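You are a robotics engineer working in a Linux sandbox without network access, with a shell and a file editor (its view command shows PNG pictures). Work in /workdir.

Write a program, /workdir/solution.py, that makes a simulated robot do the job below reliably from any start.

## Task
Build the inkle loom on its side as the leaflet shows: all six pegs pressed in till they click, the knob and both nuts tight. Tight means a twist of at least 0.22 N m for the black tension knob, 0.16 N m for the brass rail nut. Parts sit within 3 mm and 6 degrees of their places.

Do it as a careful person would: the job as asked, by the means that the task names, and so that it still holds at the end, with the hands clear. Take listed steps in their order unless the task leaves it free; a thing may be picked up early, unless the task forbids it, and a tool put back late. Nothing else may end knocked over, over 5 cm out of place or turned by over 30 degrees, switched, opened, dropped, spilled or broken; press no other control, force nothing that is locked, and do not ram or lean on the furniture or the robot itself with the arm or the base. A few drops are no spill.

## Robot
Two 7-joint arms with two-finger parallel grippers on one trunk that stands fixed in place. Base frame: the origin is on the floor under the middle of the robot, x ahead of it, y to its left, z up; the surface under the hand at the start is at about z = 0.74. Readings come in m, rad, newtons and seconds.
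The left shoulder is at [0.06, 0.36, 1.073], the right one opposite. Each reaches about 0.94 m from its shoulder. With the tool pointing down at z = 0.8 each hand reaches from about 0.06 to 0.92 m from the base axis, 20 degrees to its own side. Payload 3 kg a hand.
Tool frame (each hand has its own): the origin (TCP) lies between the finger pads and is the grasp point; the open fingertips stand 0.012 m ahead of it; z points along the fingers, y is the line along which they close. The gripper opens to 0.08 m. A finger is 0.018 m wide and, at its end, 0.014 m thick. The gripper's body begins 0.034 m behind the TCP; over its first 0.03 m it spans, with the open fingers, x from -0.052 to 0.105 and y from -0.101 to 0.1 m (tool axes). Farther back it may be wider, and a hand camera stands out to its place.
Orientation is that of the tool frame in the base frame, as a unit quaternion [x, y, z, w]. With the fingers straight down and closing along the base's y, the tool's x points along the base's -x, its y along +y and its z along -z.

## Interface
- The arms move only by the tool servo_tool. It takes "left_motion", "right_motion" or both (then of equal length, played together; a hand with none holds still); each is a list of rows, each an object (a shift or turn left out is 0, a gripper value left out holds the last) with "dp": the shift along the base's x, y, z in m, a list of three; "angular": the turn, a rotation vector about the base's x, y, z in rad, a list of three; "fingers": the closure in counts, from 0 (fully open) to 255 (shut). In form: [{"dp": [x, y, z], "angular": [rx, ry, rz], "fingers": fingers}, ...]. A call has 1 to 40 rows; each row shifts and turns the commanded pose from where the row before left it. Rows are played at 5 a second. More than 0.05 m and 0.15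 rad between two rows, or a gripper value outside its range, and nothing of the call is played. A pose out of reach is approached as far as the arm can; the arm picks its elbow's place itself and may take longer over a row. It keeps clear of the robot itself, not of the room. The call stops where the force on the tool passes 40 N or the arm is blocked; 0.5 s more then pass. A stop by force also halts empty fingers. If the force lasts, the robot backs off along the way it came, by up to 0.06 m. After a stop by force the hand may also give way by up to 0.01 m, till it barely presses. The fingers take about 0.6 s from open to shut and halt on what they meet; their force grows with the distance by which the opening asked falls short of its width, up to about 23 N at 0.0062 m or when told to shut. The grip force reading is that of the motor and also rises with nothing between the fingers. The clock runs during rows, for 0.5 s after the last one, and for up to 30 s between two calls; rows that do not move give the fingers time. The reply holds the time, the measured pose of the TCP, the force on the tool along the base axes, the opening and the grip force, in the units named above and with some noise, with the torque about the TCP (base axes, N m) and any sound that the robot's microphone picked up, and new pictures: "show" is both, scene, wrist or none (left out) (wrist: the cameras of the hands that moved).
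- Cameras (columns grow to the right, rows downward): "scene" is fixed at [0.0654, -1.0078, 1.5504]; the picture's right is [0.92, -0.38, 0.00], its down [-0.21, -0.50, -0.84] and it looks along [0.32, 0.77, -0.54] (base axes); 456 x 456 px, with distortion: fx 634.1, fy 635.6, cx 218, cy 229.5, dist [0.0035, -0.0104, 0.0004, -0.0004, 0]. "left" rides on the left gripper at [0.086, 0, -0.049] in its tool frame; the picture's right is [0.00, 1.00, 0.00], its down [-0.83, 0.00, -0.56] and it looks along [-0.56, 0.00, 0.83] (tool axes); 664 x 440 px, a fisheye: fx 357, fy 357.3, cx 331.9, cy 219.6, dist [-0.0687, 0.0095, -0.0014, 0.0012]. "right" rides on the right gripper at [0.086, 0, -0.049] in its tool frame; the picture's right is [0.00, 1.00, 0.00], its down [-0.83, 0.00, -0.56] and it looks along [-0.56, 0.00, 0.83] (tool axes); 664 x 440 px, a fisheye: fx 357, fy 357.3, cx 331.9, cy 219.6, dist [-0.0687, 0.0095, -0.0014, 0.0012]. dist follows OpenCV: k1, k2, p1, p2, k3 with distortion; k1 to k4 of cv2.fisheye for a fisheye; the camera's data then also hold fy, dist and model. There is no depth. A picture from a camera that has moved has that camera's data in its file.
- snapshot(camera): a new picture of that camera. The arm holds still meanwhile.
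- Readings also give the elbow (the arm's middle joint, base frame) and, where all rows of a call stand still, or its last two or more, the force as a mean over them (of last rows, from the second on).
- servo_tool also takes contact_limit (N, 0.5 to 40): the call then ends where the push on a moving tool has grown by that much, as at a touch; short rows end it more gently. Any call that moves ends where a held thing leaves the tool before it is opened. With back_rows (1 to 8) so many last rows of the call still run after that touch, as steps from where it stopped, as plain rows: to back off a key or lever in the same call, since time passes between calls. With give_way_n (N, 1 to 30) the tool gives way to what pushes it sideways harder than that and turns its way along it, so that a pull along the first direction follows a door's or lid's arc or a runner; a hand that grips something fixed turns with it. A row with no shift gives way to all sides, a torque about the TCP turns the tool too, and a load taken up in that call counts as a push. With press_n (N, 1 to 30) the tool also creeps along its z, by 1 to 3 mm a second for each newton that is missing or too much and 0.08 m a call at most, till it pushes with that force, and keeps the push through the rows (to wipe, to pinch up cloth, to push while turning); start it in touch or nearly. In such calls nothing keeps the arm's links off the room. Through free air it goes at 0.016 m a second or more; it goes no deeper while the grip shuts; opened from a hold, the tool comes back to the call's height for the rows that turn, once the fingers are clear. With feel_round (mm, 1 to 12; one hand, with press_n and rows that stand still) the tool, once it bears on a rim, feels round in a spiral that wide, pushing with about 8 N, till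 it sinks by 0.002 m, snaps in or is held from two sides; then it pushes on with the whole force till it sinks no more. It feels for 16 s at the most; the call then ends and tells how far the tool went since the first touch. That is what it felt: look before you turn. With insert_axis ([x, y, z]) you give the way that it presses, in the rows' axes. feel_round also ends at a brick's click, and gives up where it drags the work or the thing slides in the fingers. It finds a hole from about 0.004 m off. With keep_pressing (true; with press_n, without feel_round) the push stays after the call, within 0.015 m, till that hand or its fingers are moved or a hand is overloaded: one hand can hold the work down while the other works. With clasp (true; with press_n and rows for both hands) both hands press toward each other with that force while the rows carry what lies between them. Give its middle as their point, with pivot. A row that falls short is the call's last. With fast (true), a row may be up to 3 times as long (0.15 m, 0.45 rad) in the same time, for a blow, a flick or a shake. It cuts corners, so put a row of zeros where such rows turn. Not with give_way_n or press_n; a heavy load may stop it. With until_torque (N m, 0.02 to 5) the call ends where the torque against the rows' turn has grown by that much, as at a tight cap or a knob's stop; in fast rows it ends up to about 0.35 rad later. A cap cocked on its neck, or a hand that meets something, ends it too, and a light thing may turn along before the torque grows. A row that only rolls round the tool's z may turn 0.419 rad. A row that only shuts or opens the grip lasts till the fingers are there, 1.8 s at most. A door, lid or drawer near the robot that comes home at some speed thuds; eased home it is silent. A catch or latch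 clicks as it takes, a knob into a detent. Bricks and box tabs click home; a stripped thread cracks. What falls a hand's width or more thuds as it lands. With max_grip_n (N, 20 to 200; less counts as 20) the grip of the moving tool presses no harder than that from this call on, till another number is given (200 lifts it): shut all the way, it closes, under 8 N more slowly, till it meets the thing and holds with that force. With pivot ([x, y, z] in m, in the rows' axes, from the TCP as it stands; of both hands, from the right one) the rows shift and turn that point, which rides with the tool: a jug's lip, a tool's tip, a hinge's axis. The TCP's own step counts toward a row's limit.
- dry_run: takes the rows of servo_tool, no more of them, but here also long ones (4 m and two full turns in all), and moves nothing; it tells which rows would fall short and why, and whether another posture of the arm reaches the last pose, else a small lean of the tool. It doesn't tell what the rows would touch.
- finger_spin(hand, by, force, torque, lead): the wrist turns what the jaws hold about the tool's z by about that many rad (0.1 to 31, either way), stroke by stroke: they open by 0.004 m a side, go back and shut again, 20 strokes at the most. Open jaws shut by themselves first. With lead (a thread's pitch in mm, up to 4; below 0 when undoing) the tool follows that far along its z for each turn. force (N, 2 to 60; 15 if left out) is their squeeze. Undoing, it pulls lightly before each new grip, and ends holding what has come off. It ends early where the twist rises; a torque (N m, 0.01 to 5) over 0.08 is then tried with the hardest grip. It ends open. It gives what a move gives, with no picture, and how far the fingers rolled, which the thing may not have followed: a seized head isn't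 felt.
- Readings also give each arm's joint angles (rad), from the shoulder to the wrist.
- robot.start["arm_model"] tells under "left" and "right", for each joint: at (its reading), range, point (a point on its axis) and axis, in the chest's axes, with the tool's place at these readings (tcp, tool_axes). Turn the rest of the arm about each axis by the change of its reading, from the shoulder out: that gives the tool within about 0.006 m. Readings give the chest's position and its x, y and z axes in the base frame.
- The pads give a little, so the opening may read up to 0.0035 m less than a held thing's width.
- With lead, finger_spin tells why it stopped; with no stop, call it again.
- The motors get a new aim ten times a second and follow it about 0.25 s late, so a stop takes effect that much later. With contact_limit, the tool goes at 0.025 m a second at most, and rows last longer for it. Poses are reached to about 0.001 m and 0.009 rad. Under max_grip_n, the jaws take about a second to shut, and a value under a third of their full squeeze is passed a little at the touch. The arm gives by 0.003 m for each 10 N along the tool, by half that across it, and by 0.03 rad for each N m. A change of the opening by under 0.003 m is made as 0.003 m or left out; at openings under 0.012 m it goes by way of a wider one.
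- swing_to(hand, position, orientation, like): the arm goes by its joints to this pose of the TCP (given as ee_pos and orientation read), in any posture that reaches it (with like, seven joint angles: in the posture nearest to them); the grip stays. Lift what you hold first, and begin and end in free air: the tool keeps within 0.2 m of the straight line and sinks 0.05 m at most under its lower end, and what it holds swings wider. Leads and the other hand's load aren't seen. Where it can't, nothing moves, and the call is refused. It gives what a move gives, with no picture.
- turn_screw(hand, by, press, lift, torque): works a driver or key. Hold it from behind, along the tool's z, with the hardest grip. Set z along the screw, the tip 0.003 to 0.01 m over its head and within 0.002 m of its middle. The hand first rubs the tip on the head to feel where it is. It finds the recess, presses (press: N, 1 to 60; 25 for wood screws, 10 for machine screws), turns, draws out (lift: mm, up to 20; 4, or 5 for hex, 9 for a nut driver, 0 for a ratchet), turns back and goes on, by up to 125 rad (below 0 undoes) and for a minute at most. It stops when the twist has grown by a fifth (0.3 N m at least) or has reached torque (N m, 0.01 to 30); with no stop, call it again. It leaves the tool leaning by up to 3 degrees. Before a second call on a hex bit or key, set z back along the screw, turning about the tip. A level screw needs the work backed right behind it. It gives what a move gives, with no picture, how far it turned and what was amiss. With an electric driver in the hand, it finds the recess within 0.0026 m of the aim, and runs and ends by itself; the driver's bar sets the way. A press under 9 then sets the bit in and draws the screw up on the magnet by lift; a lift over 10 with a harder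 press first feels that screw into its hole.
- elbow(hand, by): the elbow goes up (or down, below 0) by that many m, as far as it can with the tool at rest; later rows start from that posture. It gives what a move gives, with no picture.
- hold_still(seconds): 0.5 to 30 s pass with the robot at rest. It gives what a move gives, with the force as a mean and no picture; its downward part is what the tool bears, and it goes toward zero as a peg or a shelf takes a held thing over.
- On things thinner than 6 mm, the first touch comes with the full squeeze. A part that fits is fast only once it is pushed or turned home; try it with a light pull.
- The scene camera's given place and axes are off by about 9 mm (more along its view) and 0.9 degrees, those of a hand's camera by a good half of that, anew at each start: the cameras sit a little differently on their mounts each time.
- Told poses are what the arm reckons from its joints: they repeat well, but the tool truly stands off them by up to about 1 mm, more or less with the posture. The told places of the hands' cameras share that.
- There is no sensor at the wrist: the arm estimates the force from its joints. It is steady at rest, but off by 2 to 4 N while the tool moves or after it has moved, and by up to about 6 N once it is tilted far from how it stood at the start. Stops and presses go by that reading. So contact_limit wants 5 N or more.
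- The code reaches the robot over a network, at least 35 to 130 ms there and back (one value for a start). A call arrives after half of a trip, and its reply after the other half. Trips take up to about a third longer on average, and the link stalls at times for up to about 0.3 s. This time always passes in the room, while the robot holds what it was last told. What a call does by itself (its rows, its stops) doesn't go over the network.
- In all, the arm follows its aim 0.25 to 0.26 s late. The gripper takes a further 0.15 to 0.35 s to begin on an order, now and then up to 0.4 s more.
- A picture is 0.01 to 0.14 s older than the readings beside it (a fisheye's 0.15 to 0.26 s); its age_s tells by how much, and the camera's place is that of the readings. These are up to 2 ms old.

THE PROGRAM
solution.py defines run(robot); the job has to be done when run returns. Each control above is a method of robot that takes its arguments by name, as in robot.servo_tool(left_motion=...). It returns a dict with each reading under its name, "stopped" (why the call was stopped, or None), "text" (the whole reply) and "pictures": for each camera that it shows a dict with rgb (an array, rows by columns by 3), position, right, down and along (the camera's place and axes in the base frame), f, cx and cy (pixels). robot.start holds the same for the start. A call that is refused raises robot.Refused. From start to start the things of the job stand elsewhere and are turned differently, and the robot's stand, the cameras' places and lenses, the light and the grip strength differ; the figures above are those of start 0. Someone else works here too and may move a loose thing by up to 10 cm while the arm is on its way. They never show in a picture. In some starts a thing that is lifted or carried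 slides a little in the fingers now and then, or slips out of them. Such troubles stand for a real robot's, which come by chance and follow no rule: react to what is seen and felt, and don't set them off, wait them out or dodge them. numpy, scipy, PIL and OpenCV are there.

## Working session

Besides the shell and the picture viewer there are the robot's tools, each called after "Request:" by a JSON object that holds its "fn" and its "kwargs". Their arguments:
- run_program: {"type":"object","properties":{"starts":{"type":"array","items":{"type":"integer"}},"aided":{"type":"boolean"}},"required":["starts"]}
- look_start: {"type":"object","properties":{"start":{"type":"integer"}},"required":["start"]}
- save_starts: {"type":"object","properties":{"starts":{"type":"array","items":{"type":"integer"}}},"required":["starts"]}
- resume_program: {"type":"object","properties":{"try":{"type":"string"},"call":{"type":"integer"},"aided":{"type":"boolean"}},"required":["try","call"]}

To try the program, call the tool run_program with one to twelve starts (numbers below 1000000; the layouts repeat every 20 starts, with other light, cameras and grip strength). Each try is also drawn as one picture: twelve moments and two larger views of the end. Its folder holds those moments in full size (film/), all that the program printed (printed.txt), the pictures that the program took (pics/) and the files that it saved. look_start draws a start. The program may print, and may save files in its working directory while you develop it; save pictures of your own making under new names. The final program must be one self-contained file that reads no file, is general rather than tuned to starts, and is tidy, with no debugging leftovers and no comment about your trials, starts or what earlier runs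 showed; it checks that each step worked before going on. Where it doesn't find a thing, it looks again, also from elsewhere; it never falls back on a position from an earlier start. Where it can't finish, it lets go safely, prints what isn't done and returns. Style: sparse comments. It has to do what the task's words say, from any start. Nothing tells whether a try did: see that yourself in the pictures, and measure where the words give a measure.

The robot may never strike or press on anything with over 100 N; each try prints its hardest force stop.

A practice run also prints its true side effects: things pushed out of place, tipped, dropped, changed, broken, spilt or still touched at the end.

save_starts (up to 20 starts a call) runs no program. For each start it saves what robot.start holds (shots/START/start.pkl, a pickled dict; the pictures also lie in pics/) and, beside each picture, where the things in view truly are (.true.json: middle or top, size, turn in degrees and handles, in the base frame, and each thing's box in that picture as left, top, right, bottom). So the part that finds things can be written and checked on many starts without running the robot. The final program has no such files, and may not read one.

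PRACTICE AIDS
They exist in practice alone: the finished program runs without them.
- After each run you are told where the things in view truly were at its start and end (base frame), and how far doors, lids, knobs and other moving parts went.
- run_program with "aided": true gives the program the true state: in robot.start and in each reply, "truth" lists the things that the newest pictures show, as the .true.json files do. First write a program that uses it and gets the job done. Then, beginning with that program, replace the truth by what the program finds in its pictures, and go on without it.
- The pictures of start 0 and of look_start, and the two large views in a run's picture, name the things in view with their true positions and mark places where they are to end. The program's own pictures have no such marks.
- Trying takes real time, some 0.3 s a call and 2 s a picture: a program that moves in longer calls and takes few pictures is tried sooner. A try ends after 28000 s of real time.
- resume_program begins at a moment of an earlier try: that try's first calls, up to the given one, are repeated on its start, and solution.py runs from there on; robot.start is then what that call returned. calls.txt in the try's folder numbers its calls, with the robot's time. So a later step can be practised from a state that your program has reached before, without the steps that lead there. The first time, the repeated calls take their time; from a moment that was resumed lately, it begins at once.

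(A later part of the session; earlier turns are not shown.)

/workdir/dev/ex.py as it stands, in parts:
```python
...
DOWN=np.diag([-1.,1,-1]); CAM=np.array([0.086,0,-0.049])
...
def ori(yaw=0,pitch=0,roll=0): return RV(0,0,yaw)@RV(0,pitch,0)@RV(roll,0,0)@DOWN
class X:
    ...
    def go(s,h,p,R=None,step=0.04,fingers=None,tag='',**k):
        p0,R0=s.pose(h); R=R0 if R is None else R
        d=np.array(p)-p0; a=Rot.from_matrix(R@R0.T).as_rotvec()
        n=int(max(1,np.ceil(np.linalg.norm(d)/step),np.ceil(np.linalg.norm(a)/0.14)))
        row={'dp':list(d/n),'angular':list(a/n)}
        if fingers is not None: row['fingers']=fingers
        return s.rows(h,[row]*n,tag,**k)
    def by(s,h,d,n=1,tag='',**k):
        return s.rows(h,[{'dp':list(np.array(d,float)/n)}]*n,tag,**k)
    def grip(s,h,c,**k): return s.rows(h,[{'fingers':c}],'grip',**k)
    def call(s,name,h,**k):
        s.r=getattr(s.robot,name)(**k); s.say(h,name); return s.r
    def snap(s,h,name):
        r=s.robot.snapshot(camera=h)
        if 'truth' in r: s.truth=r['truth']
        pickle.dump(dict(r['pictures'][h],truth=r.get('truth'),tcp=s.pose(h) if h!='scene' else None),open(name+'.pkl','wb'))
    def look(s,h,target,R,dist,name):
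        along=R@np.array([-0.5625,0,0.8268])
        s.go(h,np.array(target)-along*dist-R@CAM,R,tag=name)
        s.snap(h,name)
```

```bash
cd /workdir; tail -n +2 runs/004_start0/printed.txt | cut -c1-420; cat > dev/mont.py <<'E'
import sys,pickle,cv2,numpy as np
# usage: mont.py out ncol scale files...
out,nc,sc=sys.argv[1],int(sys.argv[2]),float(sys.argv[3])
ims=[]
for f in sys.argv[4:]:
    im=pickle.load(open(f,'rb'))['rgb'][:,:,::-1] if f.endswith('pkl') else cv2.imread(f)
    im=cv2.resize(np.ascontiguousarray(im),None,fx=sc,fy=sc,interpolation=cv2.INTER_CUBIC if sc>1 else cv2.INTER_AREA)
    cv2.putText(im,f.split('/')[-1][:-4],(5,18),0,0.55,(0,255,255),1); ims.append(im)
H=max(i.shape[0] for i in ims);W=max(i.shape[1] for i in ims)
ims=[cv2.copyMakeBorder(i,0,H-i.shape[0],0,W-i.shape[1],0) for i in ims]
while len(ims)%nc: ims.append(np.zeros_like(ims[0]))
cv2.imwrite(out,np.vstack([np.hstack(ims[i:i+nc]) for i in range(0,len(ims),nc)]))
E
python3 dev/mont.py dev/a.png 3 1 runs/004_start0/v{1,4,5,8,9,10,11,12,13}.pkl
```

```text
['Refused', 'start']
 left t 2.4 [0.3993, 0.4999, 1.0999] [0.0, 1.0, -0.002, 0.001] F [1.4, -0.3, -1.2] T [0.0, 0.14, 0.01] w 0.0799 0.1 stop None []
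v0 right t 4.3 [0.5666, -0.0003, 0.9841] [-0.001, 0.969, -0.001, -0.246] F [0.3, -2.0, -1.4] T [0.2, 0.03, 0.06] w 0.0799 0.1 stop None []
v1 right t 6.3 [0.5119, -0.0, 0.9635] [0.001, 0.995, 0.001, -0.101] F [-0.7, 0.4, -0.1] T [0.0, -0.22, 0.05] w 0.0799 0.1 stop None []
v2 right t 7.6 [0.4245, 0.001, 0.9481] [0.0, 0.995, 0.001, 0.1] F [0.6, 0.1, -0.8] T [0.12, -0.22, 0.08] w 0.0799 0.1 stop None []
v3 right t 9.7 [0.5214, -0.0248, 0.9635] [-0.389, 0.916, -0.039, -0.093] F [-0.7, 1.1, -1.6] T [-0.14, -0.14, 0.18] w 0.0799 0.0 stop None []
v4 right t 11.5 [0.544, -0.0143, 0.9646] [-0.674, 0.724, -0.102, -0.11] F [-1.3, -0.9, -1.0] T [-0.02, -0.29, 0.0] w 0.0799 0.1 stop None []
v5 right t 14.4 [0.553, 0.0699, 0.9088] [0.001, 0.989, -0.004, -0.148] F [-0.6, 0.5, 0.2] T [-0.16, -0.21, 0.17] w 0.0799 0.0 stop None []
v6 right t 15.8 [0.5529, -0.0903, 0.9079] [0.002, 0.989, 0.003, -0.149] F [-0.6, 0.6, -1.0] T [0.06, 0.08, -0.06] w 0.0799 0.0 stop None []
v7 right t 18.4 [0.522, 0.0246, 0.963] [0.384, 0.918, 0.039, -0.092] F [-0.4, -1.1, -1.0] T [0.19, -0.21, -0.06] w 0.0799 0.0 stop None []
v8 right t 21.2 [0.4304, -0.1209, 0.9436] [0.001, 0.989, 0.0, 0.146] F [0.6, 0.8, 1.6] T [0.0, 0.0, 0.08] w 0.0799 0.1 stop None []
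v9 right t 23.1 [0.4433, -0.158, 0.9436] [-0.339, 0.929, 0.052, 0.141] F [-0.4, -0.5, 0.8] T [0.17, -0.09, 0.07] w 0.0799 0.1 stop None []
v10 right t 24.9 [0.5833, -0.1602, 0.9476] [0.004, 0.995, -0.005, 0.101] F [-0.9, 2.6, 0.8] T [-0.37, -0.21, -0.03] w 0.0799 0.0 stop None []
v11 right t 27.2 [0.5947, -0.1833, 0.9469] [-0.482, 0.871, 0.051, 0.084] F [-0.9, 1.3, 0.9] T [-0.25, -0.15, 0.03] w 0.0799 0.0 stop None []
 right t 29.4 [0.5007, -0.2997, 0.9506] [0.004, 1.0, -0.002, 0.004] F [-1.3, 1.1, -1.1] T [0.11, -0.22, 0.19] w 0.0799 0.0 stop None []
 right t 30.2 [0.5017, -0.3002, 0.9509] [0.001, 1.0, -0.003, 0.004] F [-2.2, 1.1, -0.7] T [0.04, -0.3, 0.12] w 0.0799 0.0 stop None []
 right t 30.9 [0.5031, -0.2994, 0.9509] [0.001, 1.0, -0.003, 0.004] F [-2.4, 1.8, -0.2] T [-0.04, -0.35, 0.11] w 0.0799 0.1 stop None []
 right t 31.7 [0.5041, -0.2999, 0.951] [0.001, 1.0, -0.003, 0.003] F [-1.7, 1.6, 0.3] T [-0.09, -0.28, 0.1] w 0.0799 0.0 stop None []
 right t 32.5 [0.5037, -0.2997, 0.9512] [0.001, 1.0, -0.003, 0.004] F [-1.9, 1.1, 0.7] T [0.0, -0.29, 0.09] w 0.0799 0.1 stop None []
 right t 33.3 [0.5037, -0.2997, 0.9511] [0.001, 1.0, -0.003, 0.004] F [-1.9, 1.1, 0.6] T [0.0, -0.3, 0.09] w 0.0799 0.1 stop None []
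 right t 34.0 [0.5037, -0.2997, 0.9511] [0.001, 1.0, -0.003, 0.004] F [-1.9, 1.2, 0.6] T [0.0, -0.3, 0.09] w 0.0799 0.1 stop None []
 right t 34.8 [0.5042, -0.2988, 0.9512] [0.001, 1.0, -0.003, 0.004] F [-2.4, 1.1, 0.6] T [-0.01, -0.41, 0.09] w 0.0799 0.0 stop None []
 right t 35.6 [0.5042, -0.2989, 0.9511] [0.001, 1.0, -0.003, 0.004] F [-2.3, 1.0, 0.5] T [0.0, -0.39, 0.09] w 0.0799 0.0 stop None []
hold_still right t 37.1 [0.5042, -0.2989, 0.9512] [0.001, 1.0, -0.003, 0.004] F [-2.4, 1.1, 0.6] T [-0.01, -0.41, 0.08] w 0.0799 0.0 stop None []
t: 37.1
left_ee_pos: [0.3998, 0.4995, 1.0998]
left_orientation: [-0.001, 1.0, 0.0, 0.0]
left_wrist_force: [1.0, 0.4, -1.0]
left_mean force: [1.03, 0.47, -0.96]
left_torque: [-0.11, -0.02, 0.08]
left_width: 0.0799
left_finger_force: 0.0
left_joint angles: [-0.126, -0.602, -0.232, 2.559, -0.141, 1.178, -0.262]
left_elbow: [-0.055, 0.365, 1.3789]
right_ee_pos: [0.5042, -0.2989, 0.9512]
right_orientation: [0.001, 1.0, -0.003, 0.004]
right_wrist_force: [-2.4, 1.1, 0.6]
right_mean force: [-2.41, 0.97, 0.6]
right_torque: [-0.01, -0.41, 0.08]
right_width: 0.0799
right_finger_force: 0.0
right_joint angles: [0.335, -0.112, -0.199, 2.545, -0.044, 0.702, 0.173]
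right_elbow: [0.108, -0.361, 1.3959]
chest position: [-0.0, -0.0001, 1.073]
chest axes: [[1.0, 0.0, 0.0], [0.0, 1.0, 0.0], [0.0, 0.0, 1.0]]
{'stopped': None, 'text': 'right hand would fall short: row 1 (row 1: the arm is stretched; short by 0.216 m and 0.0 rad; no clear posture reaches the last pose from here)', 'right hand would fall short': 'row 1 (row 1: the arm is stretched; short by 0.216 m and 0.0 rad; no clear posture reaches the last pose from here)', 'truth': [{'name': 'loom frame', 'centre': [0.542, 0.001, 0.812], 'size': [0.36, 0.192, 0.123], 
{'stopped': None, 'text': 'every row is in reach', 'every row is in reach': '', 'truth': [{'name': 'loom frame', 'centre': [0.542, 0.001, 0.812], 'size': [0.36, 0.192, 0.123], 'yaw': 90.0, 'tilt': 0, 'foot_top_z': [0.75, 0.873]}, {'name': 'steel loom washer', 'centre': [0.473, -0.293, 0.758], 'size': [0.032, 0.032, 0.003], 'yaw': -90.0, 'tilt': 0, 'foot_top_z': [0.757, 0.76]}, {'name': 'dark tension sleeve', 'centre'
v12 right t 38.7 [0.4295, -0.3596, 0.8633] [0.0, 0.989, 0.003, 0.146] F [1.2, 1.2, -1.0] T [-0.04, -0.16, 0.02] w 0.0799 0.1 stop None []
v13 right t 40.9 [0.5601, -0.3011, 0.8833] [0.002, 0.989, 0.0, 0.149] F [0.4, 0.3, 0.1] T [-0.03, -0.14, 0.07] w 0.0799 0.1 stop None []
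```

View /workdir/dev/a.png

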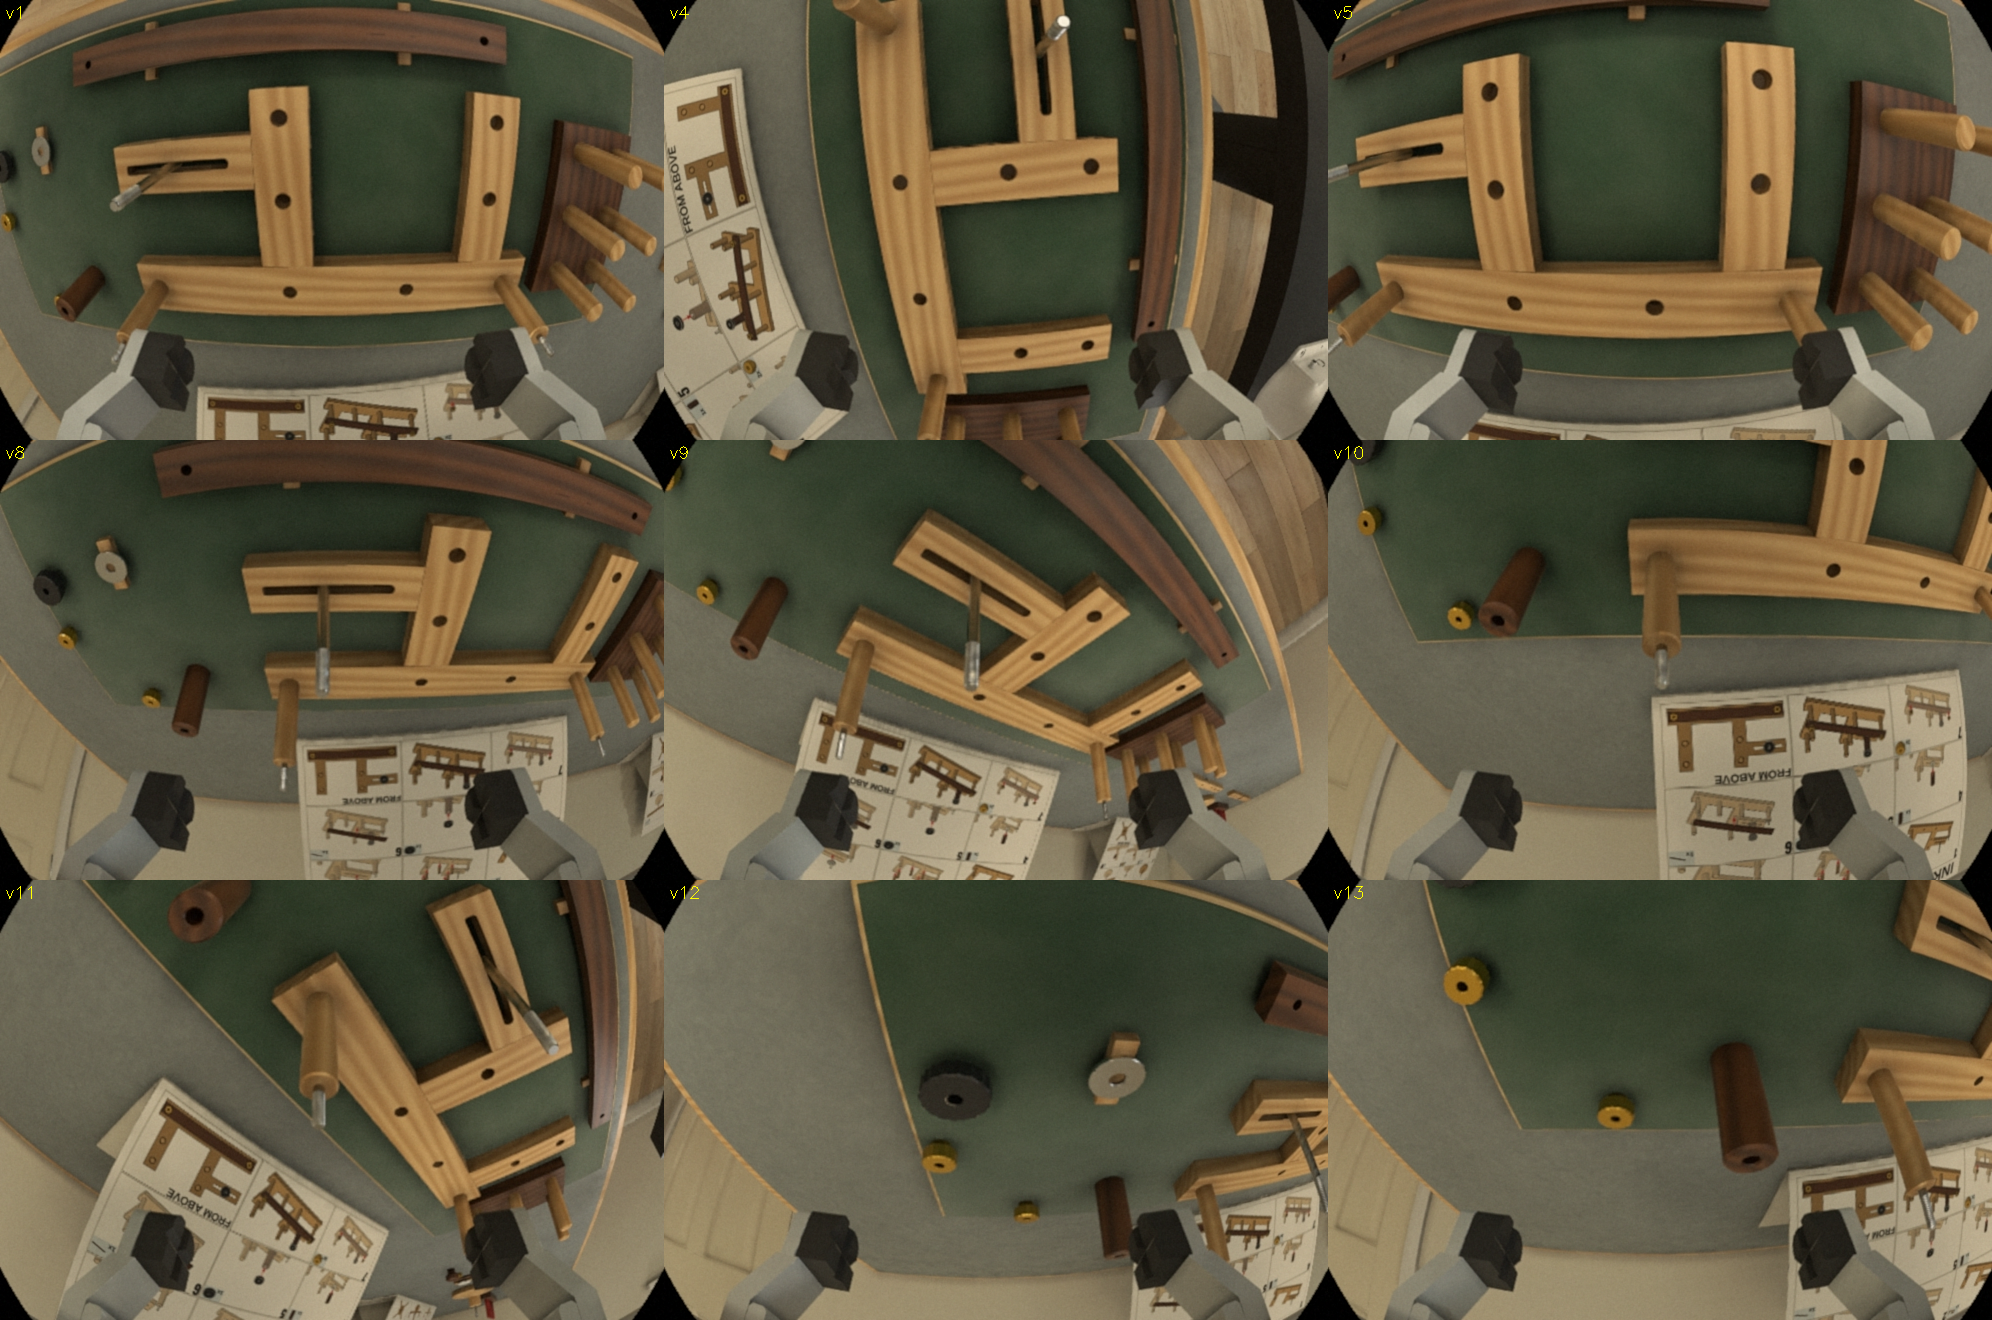

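```bash
cd /workdir; cat > dev/cam.py <<'E'
import numpy as np, cv2, pickle, json
from scipy.spatial.transform import Rotation as Rot
np.set_printoptions(precision=4,suppress=True,linewidth=200)
class V:
    def __init__(s,p,fix=np.zeros(6)):
        s.p=p; s.rgb=p['rgb']; s.c0=np.array(p['position'],float)
        R=np.array([p['right'],p['down'],p['along']],float).T
        u,_,vt=np.linalg.svd(R); s.R0=u@vt; s.set(fix)
    def set(s,fix):
        s.c=s.c0+s.R0@fix[:3]; s.R=s.R0@Rot.from_rotvec(fix[3:6]).as_matrix(); return s
    def proj(s,P):
        q=(np.asarray(P)-s.c)@s.R; p=s.p; k=p['dist']
        r=np.hypot(q[...,0],q[...,1])+1e-12; t=np.arctan2(r,q[...,2]); t2=t*t
        d=t*(1+t2*(k[0]+t2*(k[1]+t2*(k[2]+t2*k[3]))))/r
        return np.stack([p['cx']+p['f']*q[...,0]*d,p['cy']+p['fy']*q[...,1]*d],-1)
    def ray(s,uv):
        p=s.p;k=p['dist'];uv=np.asarray(uv,float)
        x=(uv[...,0]-p['cx'])/p['f'];y=(uv[...,1]-p['cy'])/p['fy'];d=np.hypot(x,y)+1e-12;t=d.copy()
        for _ in range(12):
            t2=t*t;t=d/(1+t2*(k[0]+t2*(k[1]+t2*(k[2]+t2*k[3]))))
        return np.stack([x/d*np.sin(t),y/d*np.sin(t),np.cos(t)],-1)@s.R.T
    def on(s,uv,z):
        r=s.ray(uv);return s.c+r*((z-s.c[2])/r[...,2])[...,None]
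    def plane(s,o,ex,ey,w,h,res):
        a,b=np.meshgrid((np.arange(w)-(w-1)/2)*res,(np.arange(h)-(h-1)/2)*res)
        uv=s.proj(np.array(o)+a[...,None]*np.array(ex)+b[...,None]*np.array(ey)).astype(np.float32)
        return cv2.remap(s.rgb,uv[...,0],uv[...,1],cv2.INTER_CUBIC)
def load(f):
    if f.endswith('pkl'): return V(pickle.load(open(f,'rb')))
    p=json.load(open(f[:-4]+'.json'));p['rgb']=np.ascontiguousarray(cv2.imread(f)[:,:,::-1]);return V(p)
E
cat > dev/ba.py <<'E'
import sys; sys.path.insert(0,'dev')
from cam import *
from scipy.optimize import least_squares
vs=[load(f'runs/004_start0/v{i}.pkl') for i in range(12)]
v=vs[1]
H=v.on(np.array([[278,118],[282,200],[290,292],[406,289],[489,199],[497,122.]]),0.77)
print(H)
def hole(v,P):
    res=0.0002;n=161
    im=v.plane(P,[1,0,0],[0,1,0],n,n,res)[...,0].astype(float)
    bg=np.percentile(im,70); 
    m=(im<0.62*bg).astype(np.uint8)
    k,lab,st,ce=cv2.connectedComponentsWithStats(m)
    best=None
    for i in range(1,k):
        d=2*np.sqrt(st[i,4]/np.pi)*res
        if 0.008<d<0.016 and abs(st[i,2]-st[i,3])<12 and st[i,0]>0 and st[i,1]>0 and st[i,0]+st[i,2]<n and st[i,1]+st[i,3]<n:
            best=(v.proj(P+np.r_[(ce[i]-80)*res,0]),d)
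    return best
fix=np.zeros(6)
for it in range(3):
    obs=[]
    for i,v in enumerate(vs):
        v.set(fix)
        for j,P in enumerate(H):
            b=hole(v,P)
            if b is not None: obs.append((i,j,b[0],b[1]))
    def f(x):
        for v in vs: v.set(x[:6])
        Hh=x[6:].reshape(-1,3)
        return np.concatenate([vs[i].proj(Hh[j])-u for i,j,u,d in obs])
    r=least_squares(f,np.r_[fix,H.ravel()],x_scale=0.001,loss='soft_l1')
    fix=r.x[:6];H=r.x[6:].reshape(-1,3)
    print(len(obs),fix,np.std(r.fun),np.median([o[3] for o in obs]))
print(H)
res=r.fun.reshape(-1,2)
for i in range(12):
    m=[k for k,o in enumerate(obs) if o[0]==i]
    print(i,len(m),res[m].mean(0),res[m].std(0))
np.save('dev/fix0.npy',fix)
for v in vs: v.set(fix)
z=H[:,2].mean()
im=vs[0].plane([0.542,0.001,z],[0,1,0],[1,0,0],1600,1000,0.00025)
cv2.imwrite('dev/a.png',im[:,:,::-1])
E
python3 dev/ba.py
```

```text
[[ 0.466  -0.0381  0.77  ]
 [ 0.5298 -0.0376  0.77  ]
 [ 0.6151 -0.036   0.77  ]
 [ 0.6132  0.0666  0.77  ]
 [ 0.5281  0.1321  0.77  ]
 [ 0.4632  0.1318  0.77  ]]
68 [0.0019 0.0014 0.0079 0.0025 0.0015 0.006 ] 0.46920713761231114 0.012372096519249233
68 [0.0019 0.0014 0.0079 0.0025 0.0015 0.006 ] 0.4697923580501398 0.012168712916045652
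68 [0.0019 0.0014 0.0079 0.0025 0.0015 0.006 ] 0.46963328454387454 0.012169757980401433
[[ 0.4682 -0.0347  0.7686]
 [ 0.5318 -0.0343  0.7683]
 [ 0.6148 -0.0338  0.7681]
 [ 0.6144  0.0673  0.7672]
 [ 0.5308  0.1326  0.7669]
 [ 0.467   0.132   0.7673]]
0 6 [-0.3462 -0.4166] [0.0809 0.0782]
1 6 [-0.2264 -0.3418] [0.2008 0.2292]
2 6 [-0.1304  0.1925] [0.1582 0.254 ]
3 6 [-0.7097  0.1915] [0.2883 0.4348]
4 6 [0.3468 0.2086] [0.1421 0.2033]
5 6 [0.5702 0.0515] [0.3505 0.5647]
6 6 [0.6861 0.4044] [0.1911 0.1125]
7 6 [ 0.2752 -0.0181] [0.2166 0.1682]
8 6 [-0.6222 -0.2138] [0.2602 0.3822]
9 6 [-0.311  -0.1418] [0.1816 0.1475]
10 3 [-0.0785 -0.3558] [0.3713 0.3315]
11 5 [0.766  0.2548] [0.3326 0.0619]
```

View /workdir/dev/a.png

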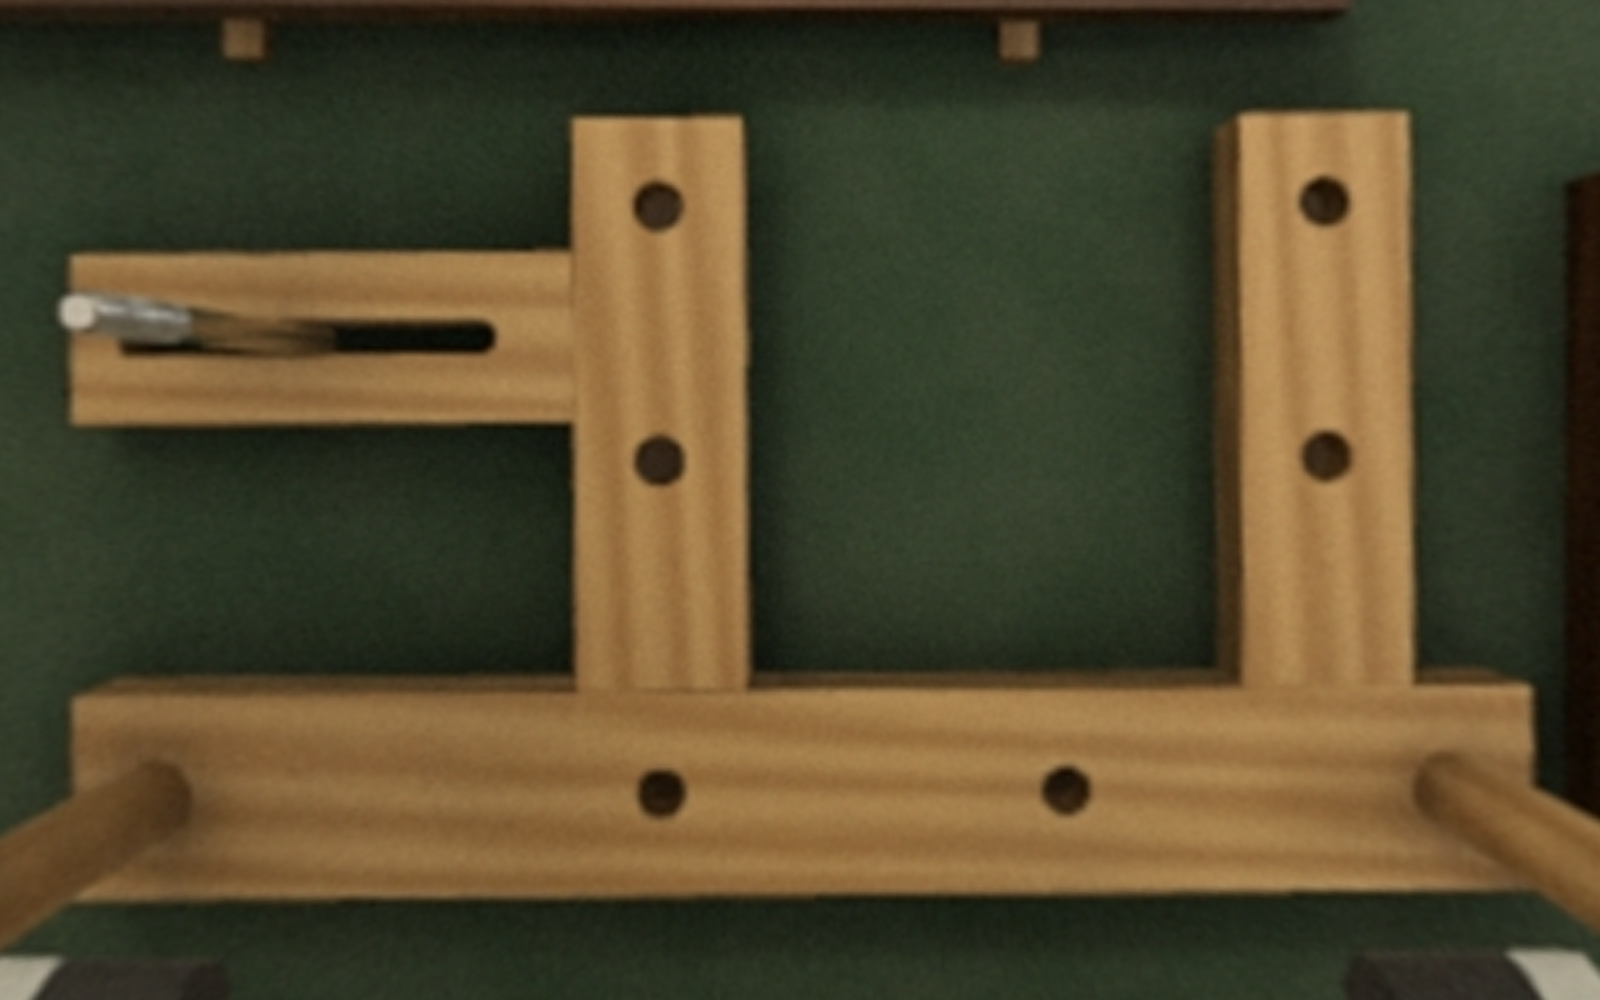

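```bash
cd /workdir; cat >> dev/ba.py <<'E'
M=np.array([[-35,145],[-35,82],[-35,0],[65,0],[130,82],[130,145.]])/1000
p0=[dict(v.p) for v in vs]
def model(x,M=M):
    c,s=np.cos(x[3]),np.sin(x[3]); return np.c_[M@np.array([[c,s],[-s,c]])+x[:2],np.full(len(M),x[2])]
for mode in ['rigid','rigid+f','rigid+f+c+k','free+f+c+k','pnp','pnp+f']:
    def f(x):
        for v,p in zip(vs,p0):
            v.set(x[:6]); v.p=dict(p)
            if '+f' in mode: v.p['f']=p['f']*(1+x[10]);v.p['fy']=p['fy']*(1+x[10])
            if '+c' in mode: v.p['cx']+=x[11]*300;v.p['cy']+=x[12]*300; v.p['dist']=np.array(p['dist'])+[x[13],0,0,0]
        MM=M+x[14:26].reshape(-1,2)*('free' in mode or 'pnp' in mode)
        Hh=model(x[6:10],MM)
        e=[]
        if 'pnp' in mode:
            for i,v in enumerate(vs): v.set(x[:6]+x[26+6*i:32+6*i])
            e=[x[26:]/np.tile([4e-4]*3+[1e-3]*3,12)*0.15]
        return np.concatenate([vs[i].proj(Hh[j])-u for i,j,u,d in obs]+[x[14:26]*10]+e)
    x0=np.r_[fix,0.614,0,0.77,np.pi/2,np.zeros(16+72*('pnp' in mode))]
    r=least_squares(f,x0,x_scale=0.001)
    print(mode,r.x[:6],r.x[6:10],r.x[10:14],np.std(r.fun[:2*len(obs)]))
    if 'free' in mode or 'pnp' in mode: print(((M+r.x[14:26].reshape(-1,2))*1000).T.round(1))
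E
python3 dev/ba.py | tail -16
```

```text
8 6 [-0.6222 -0.2138] [0.2602 0.3822]
9 6 [-0.311  -0.1418] [0.1816 0.1475]
10 3 [-0.0785 -0.3558] [0.3713 0.3315]
11 5 [0.766  0.2548] [0.3326 0.0619]
rigid [0.0009 0.0016 0.0095 0.0026 0.0052 0.0068] [0.6139 0.0016 0.7682 1.5787] [11.3459  4.2661  4.585  -0.3021] 0.6840810523694598
rigid+f [0.0018 0.0016 0.0123 0.0026 0.002  0.0062] [0.6139 0.0017 0.7681 1.5789] [-0.0095  3.7648 12.4197  0.0291] 0.6710497208922471
rigid+f+c+k [0.002  0.0012 0.0111 0.0038 0.0038 0.0059] [0.6139 0.0017 0.7682 1.5788] [-0.0033  0.0027 -0.0032 -0.0072] 0.6544773328950982
free+f+c+k [0.0028 0.0008 0.0121 0.0029 0.0041 0.0061] [0.6137 0.002  0.768  1.5784] [-0.0137  0.0063 -0.0029 -0.0018] 0.4677832056631953
[[-35.5 -35.6 -35.8  65.2 130.8 130.9]
 [145.6  82.1  -0.8  -0.8  82.2 145.7]]
pnp [ 0.0003  0.0007  0.0081 -0.0009  0.0075  0.0077] [0.6136 0.002  0.7686 1.5784] [ 5.5773 -3.6329 -4.3235 -4.5554] 0.07041510298420897
[[-35.5 -35.5 -35.6  65.2 130.7 130.7]
 [145.5  82.1  -0.6  -0.7  82.1 145.6]]
pnp+f [ 0.0005  0.0006  0.0089 -0.001   0.0066  0.0072] [0.6137 0.002  0.7685 1.5788] [-0.0033 -2.0893  3.8287 -3.2377] 0.06700761385163832
[[-35.6 -35.6 -35.7  65.2 130.8 130.8]
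 [145.5  82.1  -0.7  -0.7  82.1 145.6]]
```

```bash
cd /workdir; sed -i "s/        s.snap(h,name)/        s.r=s.robot.hold_still(seconds=0.6); s.snap(h,name)/" dev/ex.py; cat > solution.py <<'E'
import sys; sys.path.insert(0,'/workdir/dev')
from ex import *
def run(robot):
    x=X(robot)
    x.go('left',[0.4,0.5,1.1],DOWN)
    c=[0.545,0.03,0.77]
    for h,sg in (('right',1),('left',-1)):
        for i,(yaw,pitch,d,t) in enumerate([(0,0.5,0.3,c),(0,0.2,0.28,c),(0,-0.2,0.3,c),(0.8,0.2,0.28,c),(1.5,0.3,0.28,c),(0,0.3,0.22,[0.55,0.07,0.77]),(0,0.3,0.22,[0.55,-0.09,0.77]),(-0.8,0.2,0.28,c),
            (0,0,0.25,[0.55,0.1,0.77]),(0,0,0.25,[0.55,-0.05,0.77]),(0.8,0,0.25,c),(0,0.3,0.4,c)]):
            x.look(h,t,ori(sg*yaw,pitch),d,f'{h}{i}')
        if h=='right': x.go('right',[0.4,-0.4,1.05],DOWN)
    x.go('left',[0.483,0.227,0.95],DOWN,fingers=110)
    x.go('left',[0.483,0.227,0.87],DOWN)
    x.go('left',[0.483,0.227,0.836],DOWN,step=0.01)
    x.snap('left','a0')
    x.grip('left',255)
    x.go('left',[0.483,0.227,0.90],DOWN,step=0.01)
    x.go('left',[0.48,0.13,1.0],DOWN)
    x.snap('left','a1')
    x.look('right',[0.48,0.13,0.96],ori(1.57,-0.9),0.2,'a2')
    x.go('right',[0.4,-0.4,1.05],DOWN)
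    x.go('left',[0.4680,0.1312,0.89],DOWN)
    x.go('left',[0.4680,0.1312,0.856],DOWN,step=0.01)
    x.call('hold_still','left',seconds=0.6)
    x.snap('left','a3')
    for k in range(22):
        r=x.by('left',[0,0,-0.0015])
        if r['stopped'] or abs(r['left_wrist_force'][2])>32: break
    x.snap('left','a4')
    x.grip('left',110)
    x.by('left',[0,0,0.08],4)
    x.snap('left','a5')
E
```

```text
(no output)
```

Request:
{"fn": "run_program", "kwargs": {"starts": [0], "aided": true}}

```text
start 0: the program ran to its end; ended at 121 s after 116 calls; force stops 0; side effects: none; picture: runs/005_start0/film.png
truly, at the start (base frame, m): loom frame middle [0.542, 0.001, 0.812], turned 90.0 degrees; steel loom washer middle [0.473, -0.293, 0.758], turned -90.0 degrees; dark tension sleeve middle [0.619, -0.256, 0.785], turned 100.0 degrees; dark side rail middle [0.403, -0.043, 0.763], turned -90.0 degrees; warp peg middle [0.483, 0.282, 0.801], turned -90.0 degrees; warp peg middle [0.483, 0.227, 0.801], turned -90.0 degrees; warp peg middle [0.543, 0.282, 0.801], turned -90.0 degrees; warp peg middle [0.543, 0.227, 0.801], turned -90.0 degrees; warp peg middle [0.603, 0.282, 0.801], turned -90.0 degrees; warp peg middle [0.603, 0.227, 0.801], turned -90.0 degrees; black tension knob middle [0.48, -0.378, 0.758], turned -90.0 degrees; brass rail nut middle [0.549, -0.395, 0.758], turned -108.0 degrees; brass rail nut middle [0.657, -0.328, 0.758], turned -97.0 degrees; warp peg holder middle [0.543, 0.254, 0.759], turned -90.0 degrees; loom leaflet middle [0.863, 0.049, 0.873], turned -86.0 degrees; green project board middle [0.533, -0.043, 0.748], turned -90.0 degrees
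truly, at the end (base frame, m): loom frame middle [0.542, 0.0, 0.812], turned 90.0 degrees; steel loom washer middle [0.473, -0.293, 0.758], turned -90.0 degrees; dark tension sleeve middle [0.619, -0.256, 0.785], turned 100.0 degrees; dark side rail middle [0.403, -0.043, 0.763], turned -90.0 degrees; warp peg middle [0.483, 0.282, 0.801], turned -90.0 degrees; warp peg middle [0.437, 0.198, 0.759], turned -106.0 degrees; warp peg middle [0.543, 0.282, 0.801], turned -90.0 degrees; warp peg middle [0.543, 0.227, 0.801], turned -90.0 degrees; warp peg middle [0.603, 0.282, 0.801], turned -90.0 degrees; warp peg middle [0.603, 0.227, 0.801], turned -90.0 degrees; black tension knob middle [0.48, -0.378, 0.758], turned -90.0 degrees; brass rail nut middle [0.549, -0.395, 0.758], turned -108.0 degrees; brass rail nut middle [0.657, -0.329, 0.758], turned -97.0 degrees; warp peg holder middle [0.543, 0.254, 0.759], turned -90.0 degrees; green project board middle [0.533, -0.043, 0.748], turned -90.0 degrees; loom leaflet middle [0.863, 0.049, 0.873], turned -86.0 degrees
0.001, 1.0, 0.003, 0.002] F [-0.3, -0.8, 3.8] T [0.1, 0.1, 0.03] w 0.0184 23.5 stop None []
 left t 105.9 [0.4691, 0.1309, 0.8489] [0.001, 1.0, 0.003, 0.001] F [-1.2, -0.7, 6.1] T [0.15, 0.11, 0.04] w 0.0184 22.7 stop None []
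 left t 106.7 [0.4692, 0.1308, 0.8489] [0.001, 1.0, 0.003, 0.003] F [-0.6, -0.3, 9.8] T [0.15, 0.1, 0.03] w 0.0184 23.1 stop None []
 left t 107.5 [0.4693, 0.1308, 0.8489] [0.001, 1.0, 0.003, 0.003] F [-0.7, 0.2, 12.3] T [0.13, 0.14, 0.04] w 0.0184 23.3 stop None []
 left t 108.2 [0.4698, 0.1307, 0.8489] [0.001, 1.0, 0.003, 0.004] F [-1.2, 0.2, 16.2] T [0.19, 0.15, 0.01] w 0.0184 23.4 stop None []
 left t 109.0 [0.4706, 0.1298, 0.8487] [0.001, 1.0, 0.003, 0.006] F [-0.4, 0.2, 17.8] T [0.13, 0.01, 0.0] w 0.0186 23.3 stop None []
 left t 109.8 [0.4701, 0.1302, 0.8471] [0.001, 1.0, 0.003, 0.006] F [-0.3, 1.4, 18.2] T [0.17, 0.06, 0.01] w 0.0189 23.3 stop None []
 left t 110.5 [0.4703, 0.1298, 0.8467] [0.001, 1.0, 0.003, 0.005] F [-1.1, 1.6, 20.3] T [0.18, 0.07, 0.0] w 0.0186 22.9 stop None []
 left t 111.3 [0.4706, 0.1299, 0.8429] [0.001, 1.0, 0.004, 0.005] F [-0.8, 1.6, 16.4] T [0.22, -0.09, 0.06] w 0.0186 22.4 stop None []
 left t 112.1 [0.4707, 0.13, 0.8429] [0.001, 1.0, 0.003, 0.005] F [-1.4, 1.3, 18.1] T [0.2, -0.05, 0.05] w 0.0186 22.8 stop None []
 left t 112.8 [0.4698, 0.1304, 0.8407] [0.001, 1.0, 0.003, 0.005] F [-1.4, 1.9, 17.9] T [0.11, -0.08, 0.06] w 0.0189 22.7 stop None []
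 left t 113.6 [0.4699, 0.13, 0.8406] [0.001, 1.0, 0.003, 0.005] F [-2.0, 1.9, 20.9] T [0.17, -0.07, 0.06] w 0.0186 23.4 stop None []
 left t 114.4 [0.4701, 0.1299, 0.8376] [0.001, 1.0, 0.003, 0.005] F [-2.1, 2.4, 18.1] T [-0.04, 0.0, 0.01] w 0.0186 22.3 stop None []
 left t 115.2 [0.4704, 0.1297, 0.8375] [0.001, 1.0, 0.003, 0.005] F [-1.7, 3.1, 20.8] T [0.04, -0.01, 0.01] w 0.0184 23.1 stop None []
 left t 115.9 [0.47, 0.1302, 0.8348] [0.001, 1.0, 0.003, 0.005] F [-2.0, 2.0, 16.1] T [0.04, 0.01, 0.08] w 0.0184 22.9 stop None []
 left t 116.7 [0.4702, 0.1299, 0.8347] [0.001, 1.0, 0.003, 0.005] F [-2.1, 2.6, 19.8] T [0.1, -0.02, 0.09] w 0.0184 22.9 stop None []
 left t 117.5 [0.4704, 0.1297, 0.832] [0.001, 1.0, 0.003, 0.004] F [-1.8, 2.8, 18.6] T [0.0, -0.04, 0.05] w 0.0184 22.8 stop None []
grip left t 119.4 [0.4703, 0.1297, 0.832] [0.001, 1.0, 0.003, 0.004] F [0.6, 0.5, -2.9] T [-0.09, -0.05, 0.01] w 0.0451 0.1 stop None []
 left t 120.8 [0.4689, 0.1315, 0.9031] [0.002, 1.0, 0.003, 0.004] F [2.9, 1.5, -1.2] T [-0.2, 0.23, -0.01] w 0.0451 0.2 stop None []
```

```bash
cd /workdir; tail -n 36 runs/005_start0/printed.txt | head -22 | cut -c1-220; python3 dev/mont.py dev/a.png 3 1 runs/005_start0/a{0,1,2,3,4,5}.pkl
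```

```text
left11 left t 78.5 [0.4954, 0.0297, 1.0807] [-0.002, 0.989, -0.001, -0.15] F [0.3, 0.9, -0.6] T [-0.17, 0.05, 0.04] w 0.0799 0.1 stop None []
 left t 81.5 [0.4823, 0.2268, 0.9501] [0.002, 1.0, -0.003, 0.0] F [2.1, 0.6, -0.1] T [-0.13, 0.19, 0.04] w 0.0459 0.1 stop None []
 left t 82.7 [0.4837, 0.2272, 0.8697] [0.001, 1.0, 0.003, 0.0] F [0.5, 0.6, -0.9] T [-0.18, 0.01, 0.06] w 0.0459 0.0 stop None []
 left t 84.0 [0.4825, 0.2265, 0.8357] [-0.004, 1.0, 0.002, 0.0] F [0.6, 0.8, -0.8] T [-0.13, 0.15, 0.19] w 0.0459 0.1 stop None []
grip left t 85.3 [0.4826, 0.2264, 0.836] [-0.003, 1.0, -0.001, -0.001] F [-0.1, 1.3, -0.8] T [-0.15, 0.13, 0.13] w 0.0184 22.8 stop None []
 left t 87.2 [0.4829, 0.2273, 0.899] [0.002, 1.0, -0.001, -0.001] F [0.2, 2.5, -2.3] T [-0.39, 0.05, -0.06] w 0.0184 23.1 stop None []
 left t 88.8 [0.4805, 0.1299, 1.0002] [-0.003, 1.0, 0.003, 0.001] F [1.5, 0.0, -1.2] T [0.02, 0.18, 0.13] w 0.0184 22.6 stop None []
a2 right t 92.2 [0.4788, 0.0231, 1.0117] [0.64, -0.634, -0.306, -0.309] F [-1.0, 2.5, -0.1] T [0.03, -0.14, 0.05] w 0.0799 0.1 stop None []
 right t 96.8 [0.3994, -0.3997, 1.0493] [0.002, 1.0, -0.002, 0.002] F [-0.9, -0.9, -1.7] T [0.14, -0.05, 0.1] w 0.0799 0.0 stop None []
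 left t 97.9 [0.4671, 0.1316, 0.8906] [0.001, 1.0, -0.002, 0.0] F [2.4, 1.3, -1.4] T [-0.16, 0.18, 0.12] w 0.0184 22.8 stop None []
 left t 99.3 [0.4687, 0.1312, 0.856] [0.001, 1.0, -0.002, 0.0] F [0.5, -1.3, -1.5] T [0.06, -0.02, 0.06] w 0.0184 22.8 stop None []
hold_still left t 100.5 [0.4687, 0.1311, 0.856] [0.001, 1.0, 0.003, 0.002] F [0.7, -1.4, -1.6] T [0.05, 0.01, 0.09] w 0.0184 22.5 stop None []
 left t 101.3 [0.469, 0.1311, 0.8542] [0.001, 1.0, 0.003, 0.002] F [0.1, -1.5, -2.0] T [0.08, -0.03, 0.05] w 0.0184 22.8 stop None []
 left t 102.1 [0.4688, 0.1312, 0.8525] [0.001, 1.0, 0.003, 0.002] F [0.2, -1.4, -1.6] T [0.06, -0.03, 0.03] w 0.0184 23.1 stop None []
 left t 102.8 [0.4685, 0.1311, 0.8517] [0.001, 1.0, 0.003, 0.002] F [0.4, -1.4, -1.0] T [0.08, -0.01, 0.02] w 0.0184 22.7 stop None []
 left t 103.6 [0.4688, 0.1312, 0.85] [0.001, 1.0, 0.003, 0.002] F [0.6, -1.4, -1.1] T [0.07, 0.05, 0.03] w 0.0184 22.9 stop None []
 left t 104.4 [0.4689, 0.131, 0.8489] [0.001, 1.0, 0.003, 0.002] F [0.5, -1.2, 0.1] T [0.07, 0.04, 0.03] w 0.0184 23.2 stop None []
 left t 105.2 [0.4689, 0.131, 0.8489] [0.001, 1.0, 0.003, 0.002] F [-0.3, -0.8, 3.8] T [0.1, 0.1, 0.03] w 0.0184 23.5 stop None []
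 left t 105.9 [0.4691, 0.1309, 0.8489] [0.001, 1.0, 0.003, 0.001] F [-1.2, -0.7, 6.1] T [0.15, 0.11, 0.04] w 0.0184 22.7 stop None []
 left t 106.7 [0.4692, 0.1308, 0.8489] [0.001, 1.0, 0.003, 0.003] F [-0.6, -0.3, 9.8] T [0.15, 0.1, 0.03] w 0.0184 23.1 stop None []
 left t 107.5 [0.4693, 0.1308, 0.8489] [0.001, 1.0, 0.003, 0.003] F [-0.7, 0.2, 12.3] T [0.13, 0.14, 0.04] w 0.0184 23.3 stop None []
 left t 108.2 [0.4698, 0.1307, 0.8489] [0.001, 1.0, 0.003, 0.004] F [-1.2, 0.2, 16.2] T [0.19, 0.15, 0.01] w 0.0184 23.4 stop None []
```

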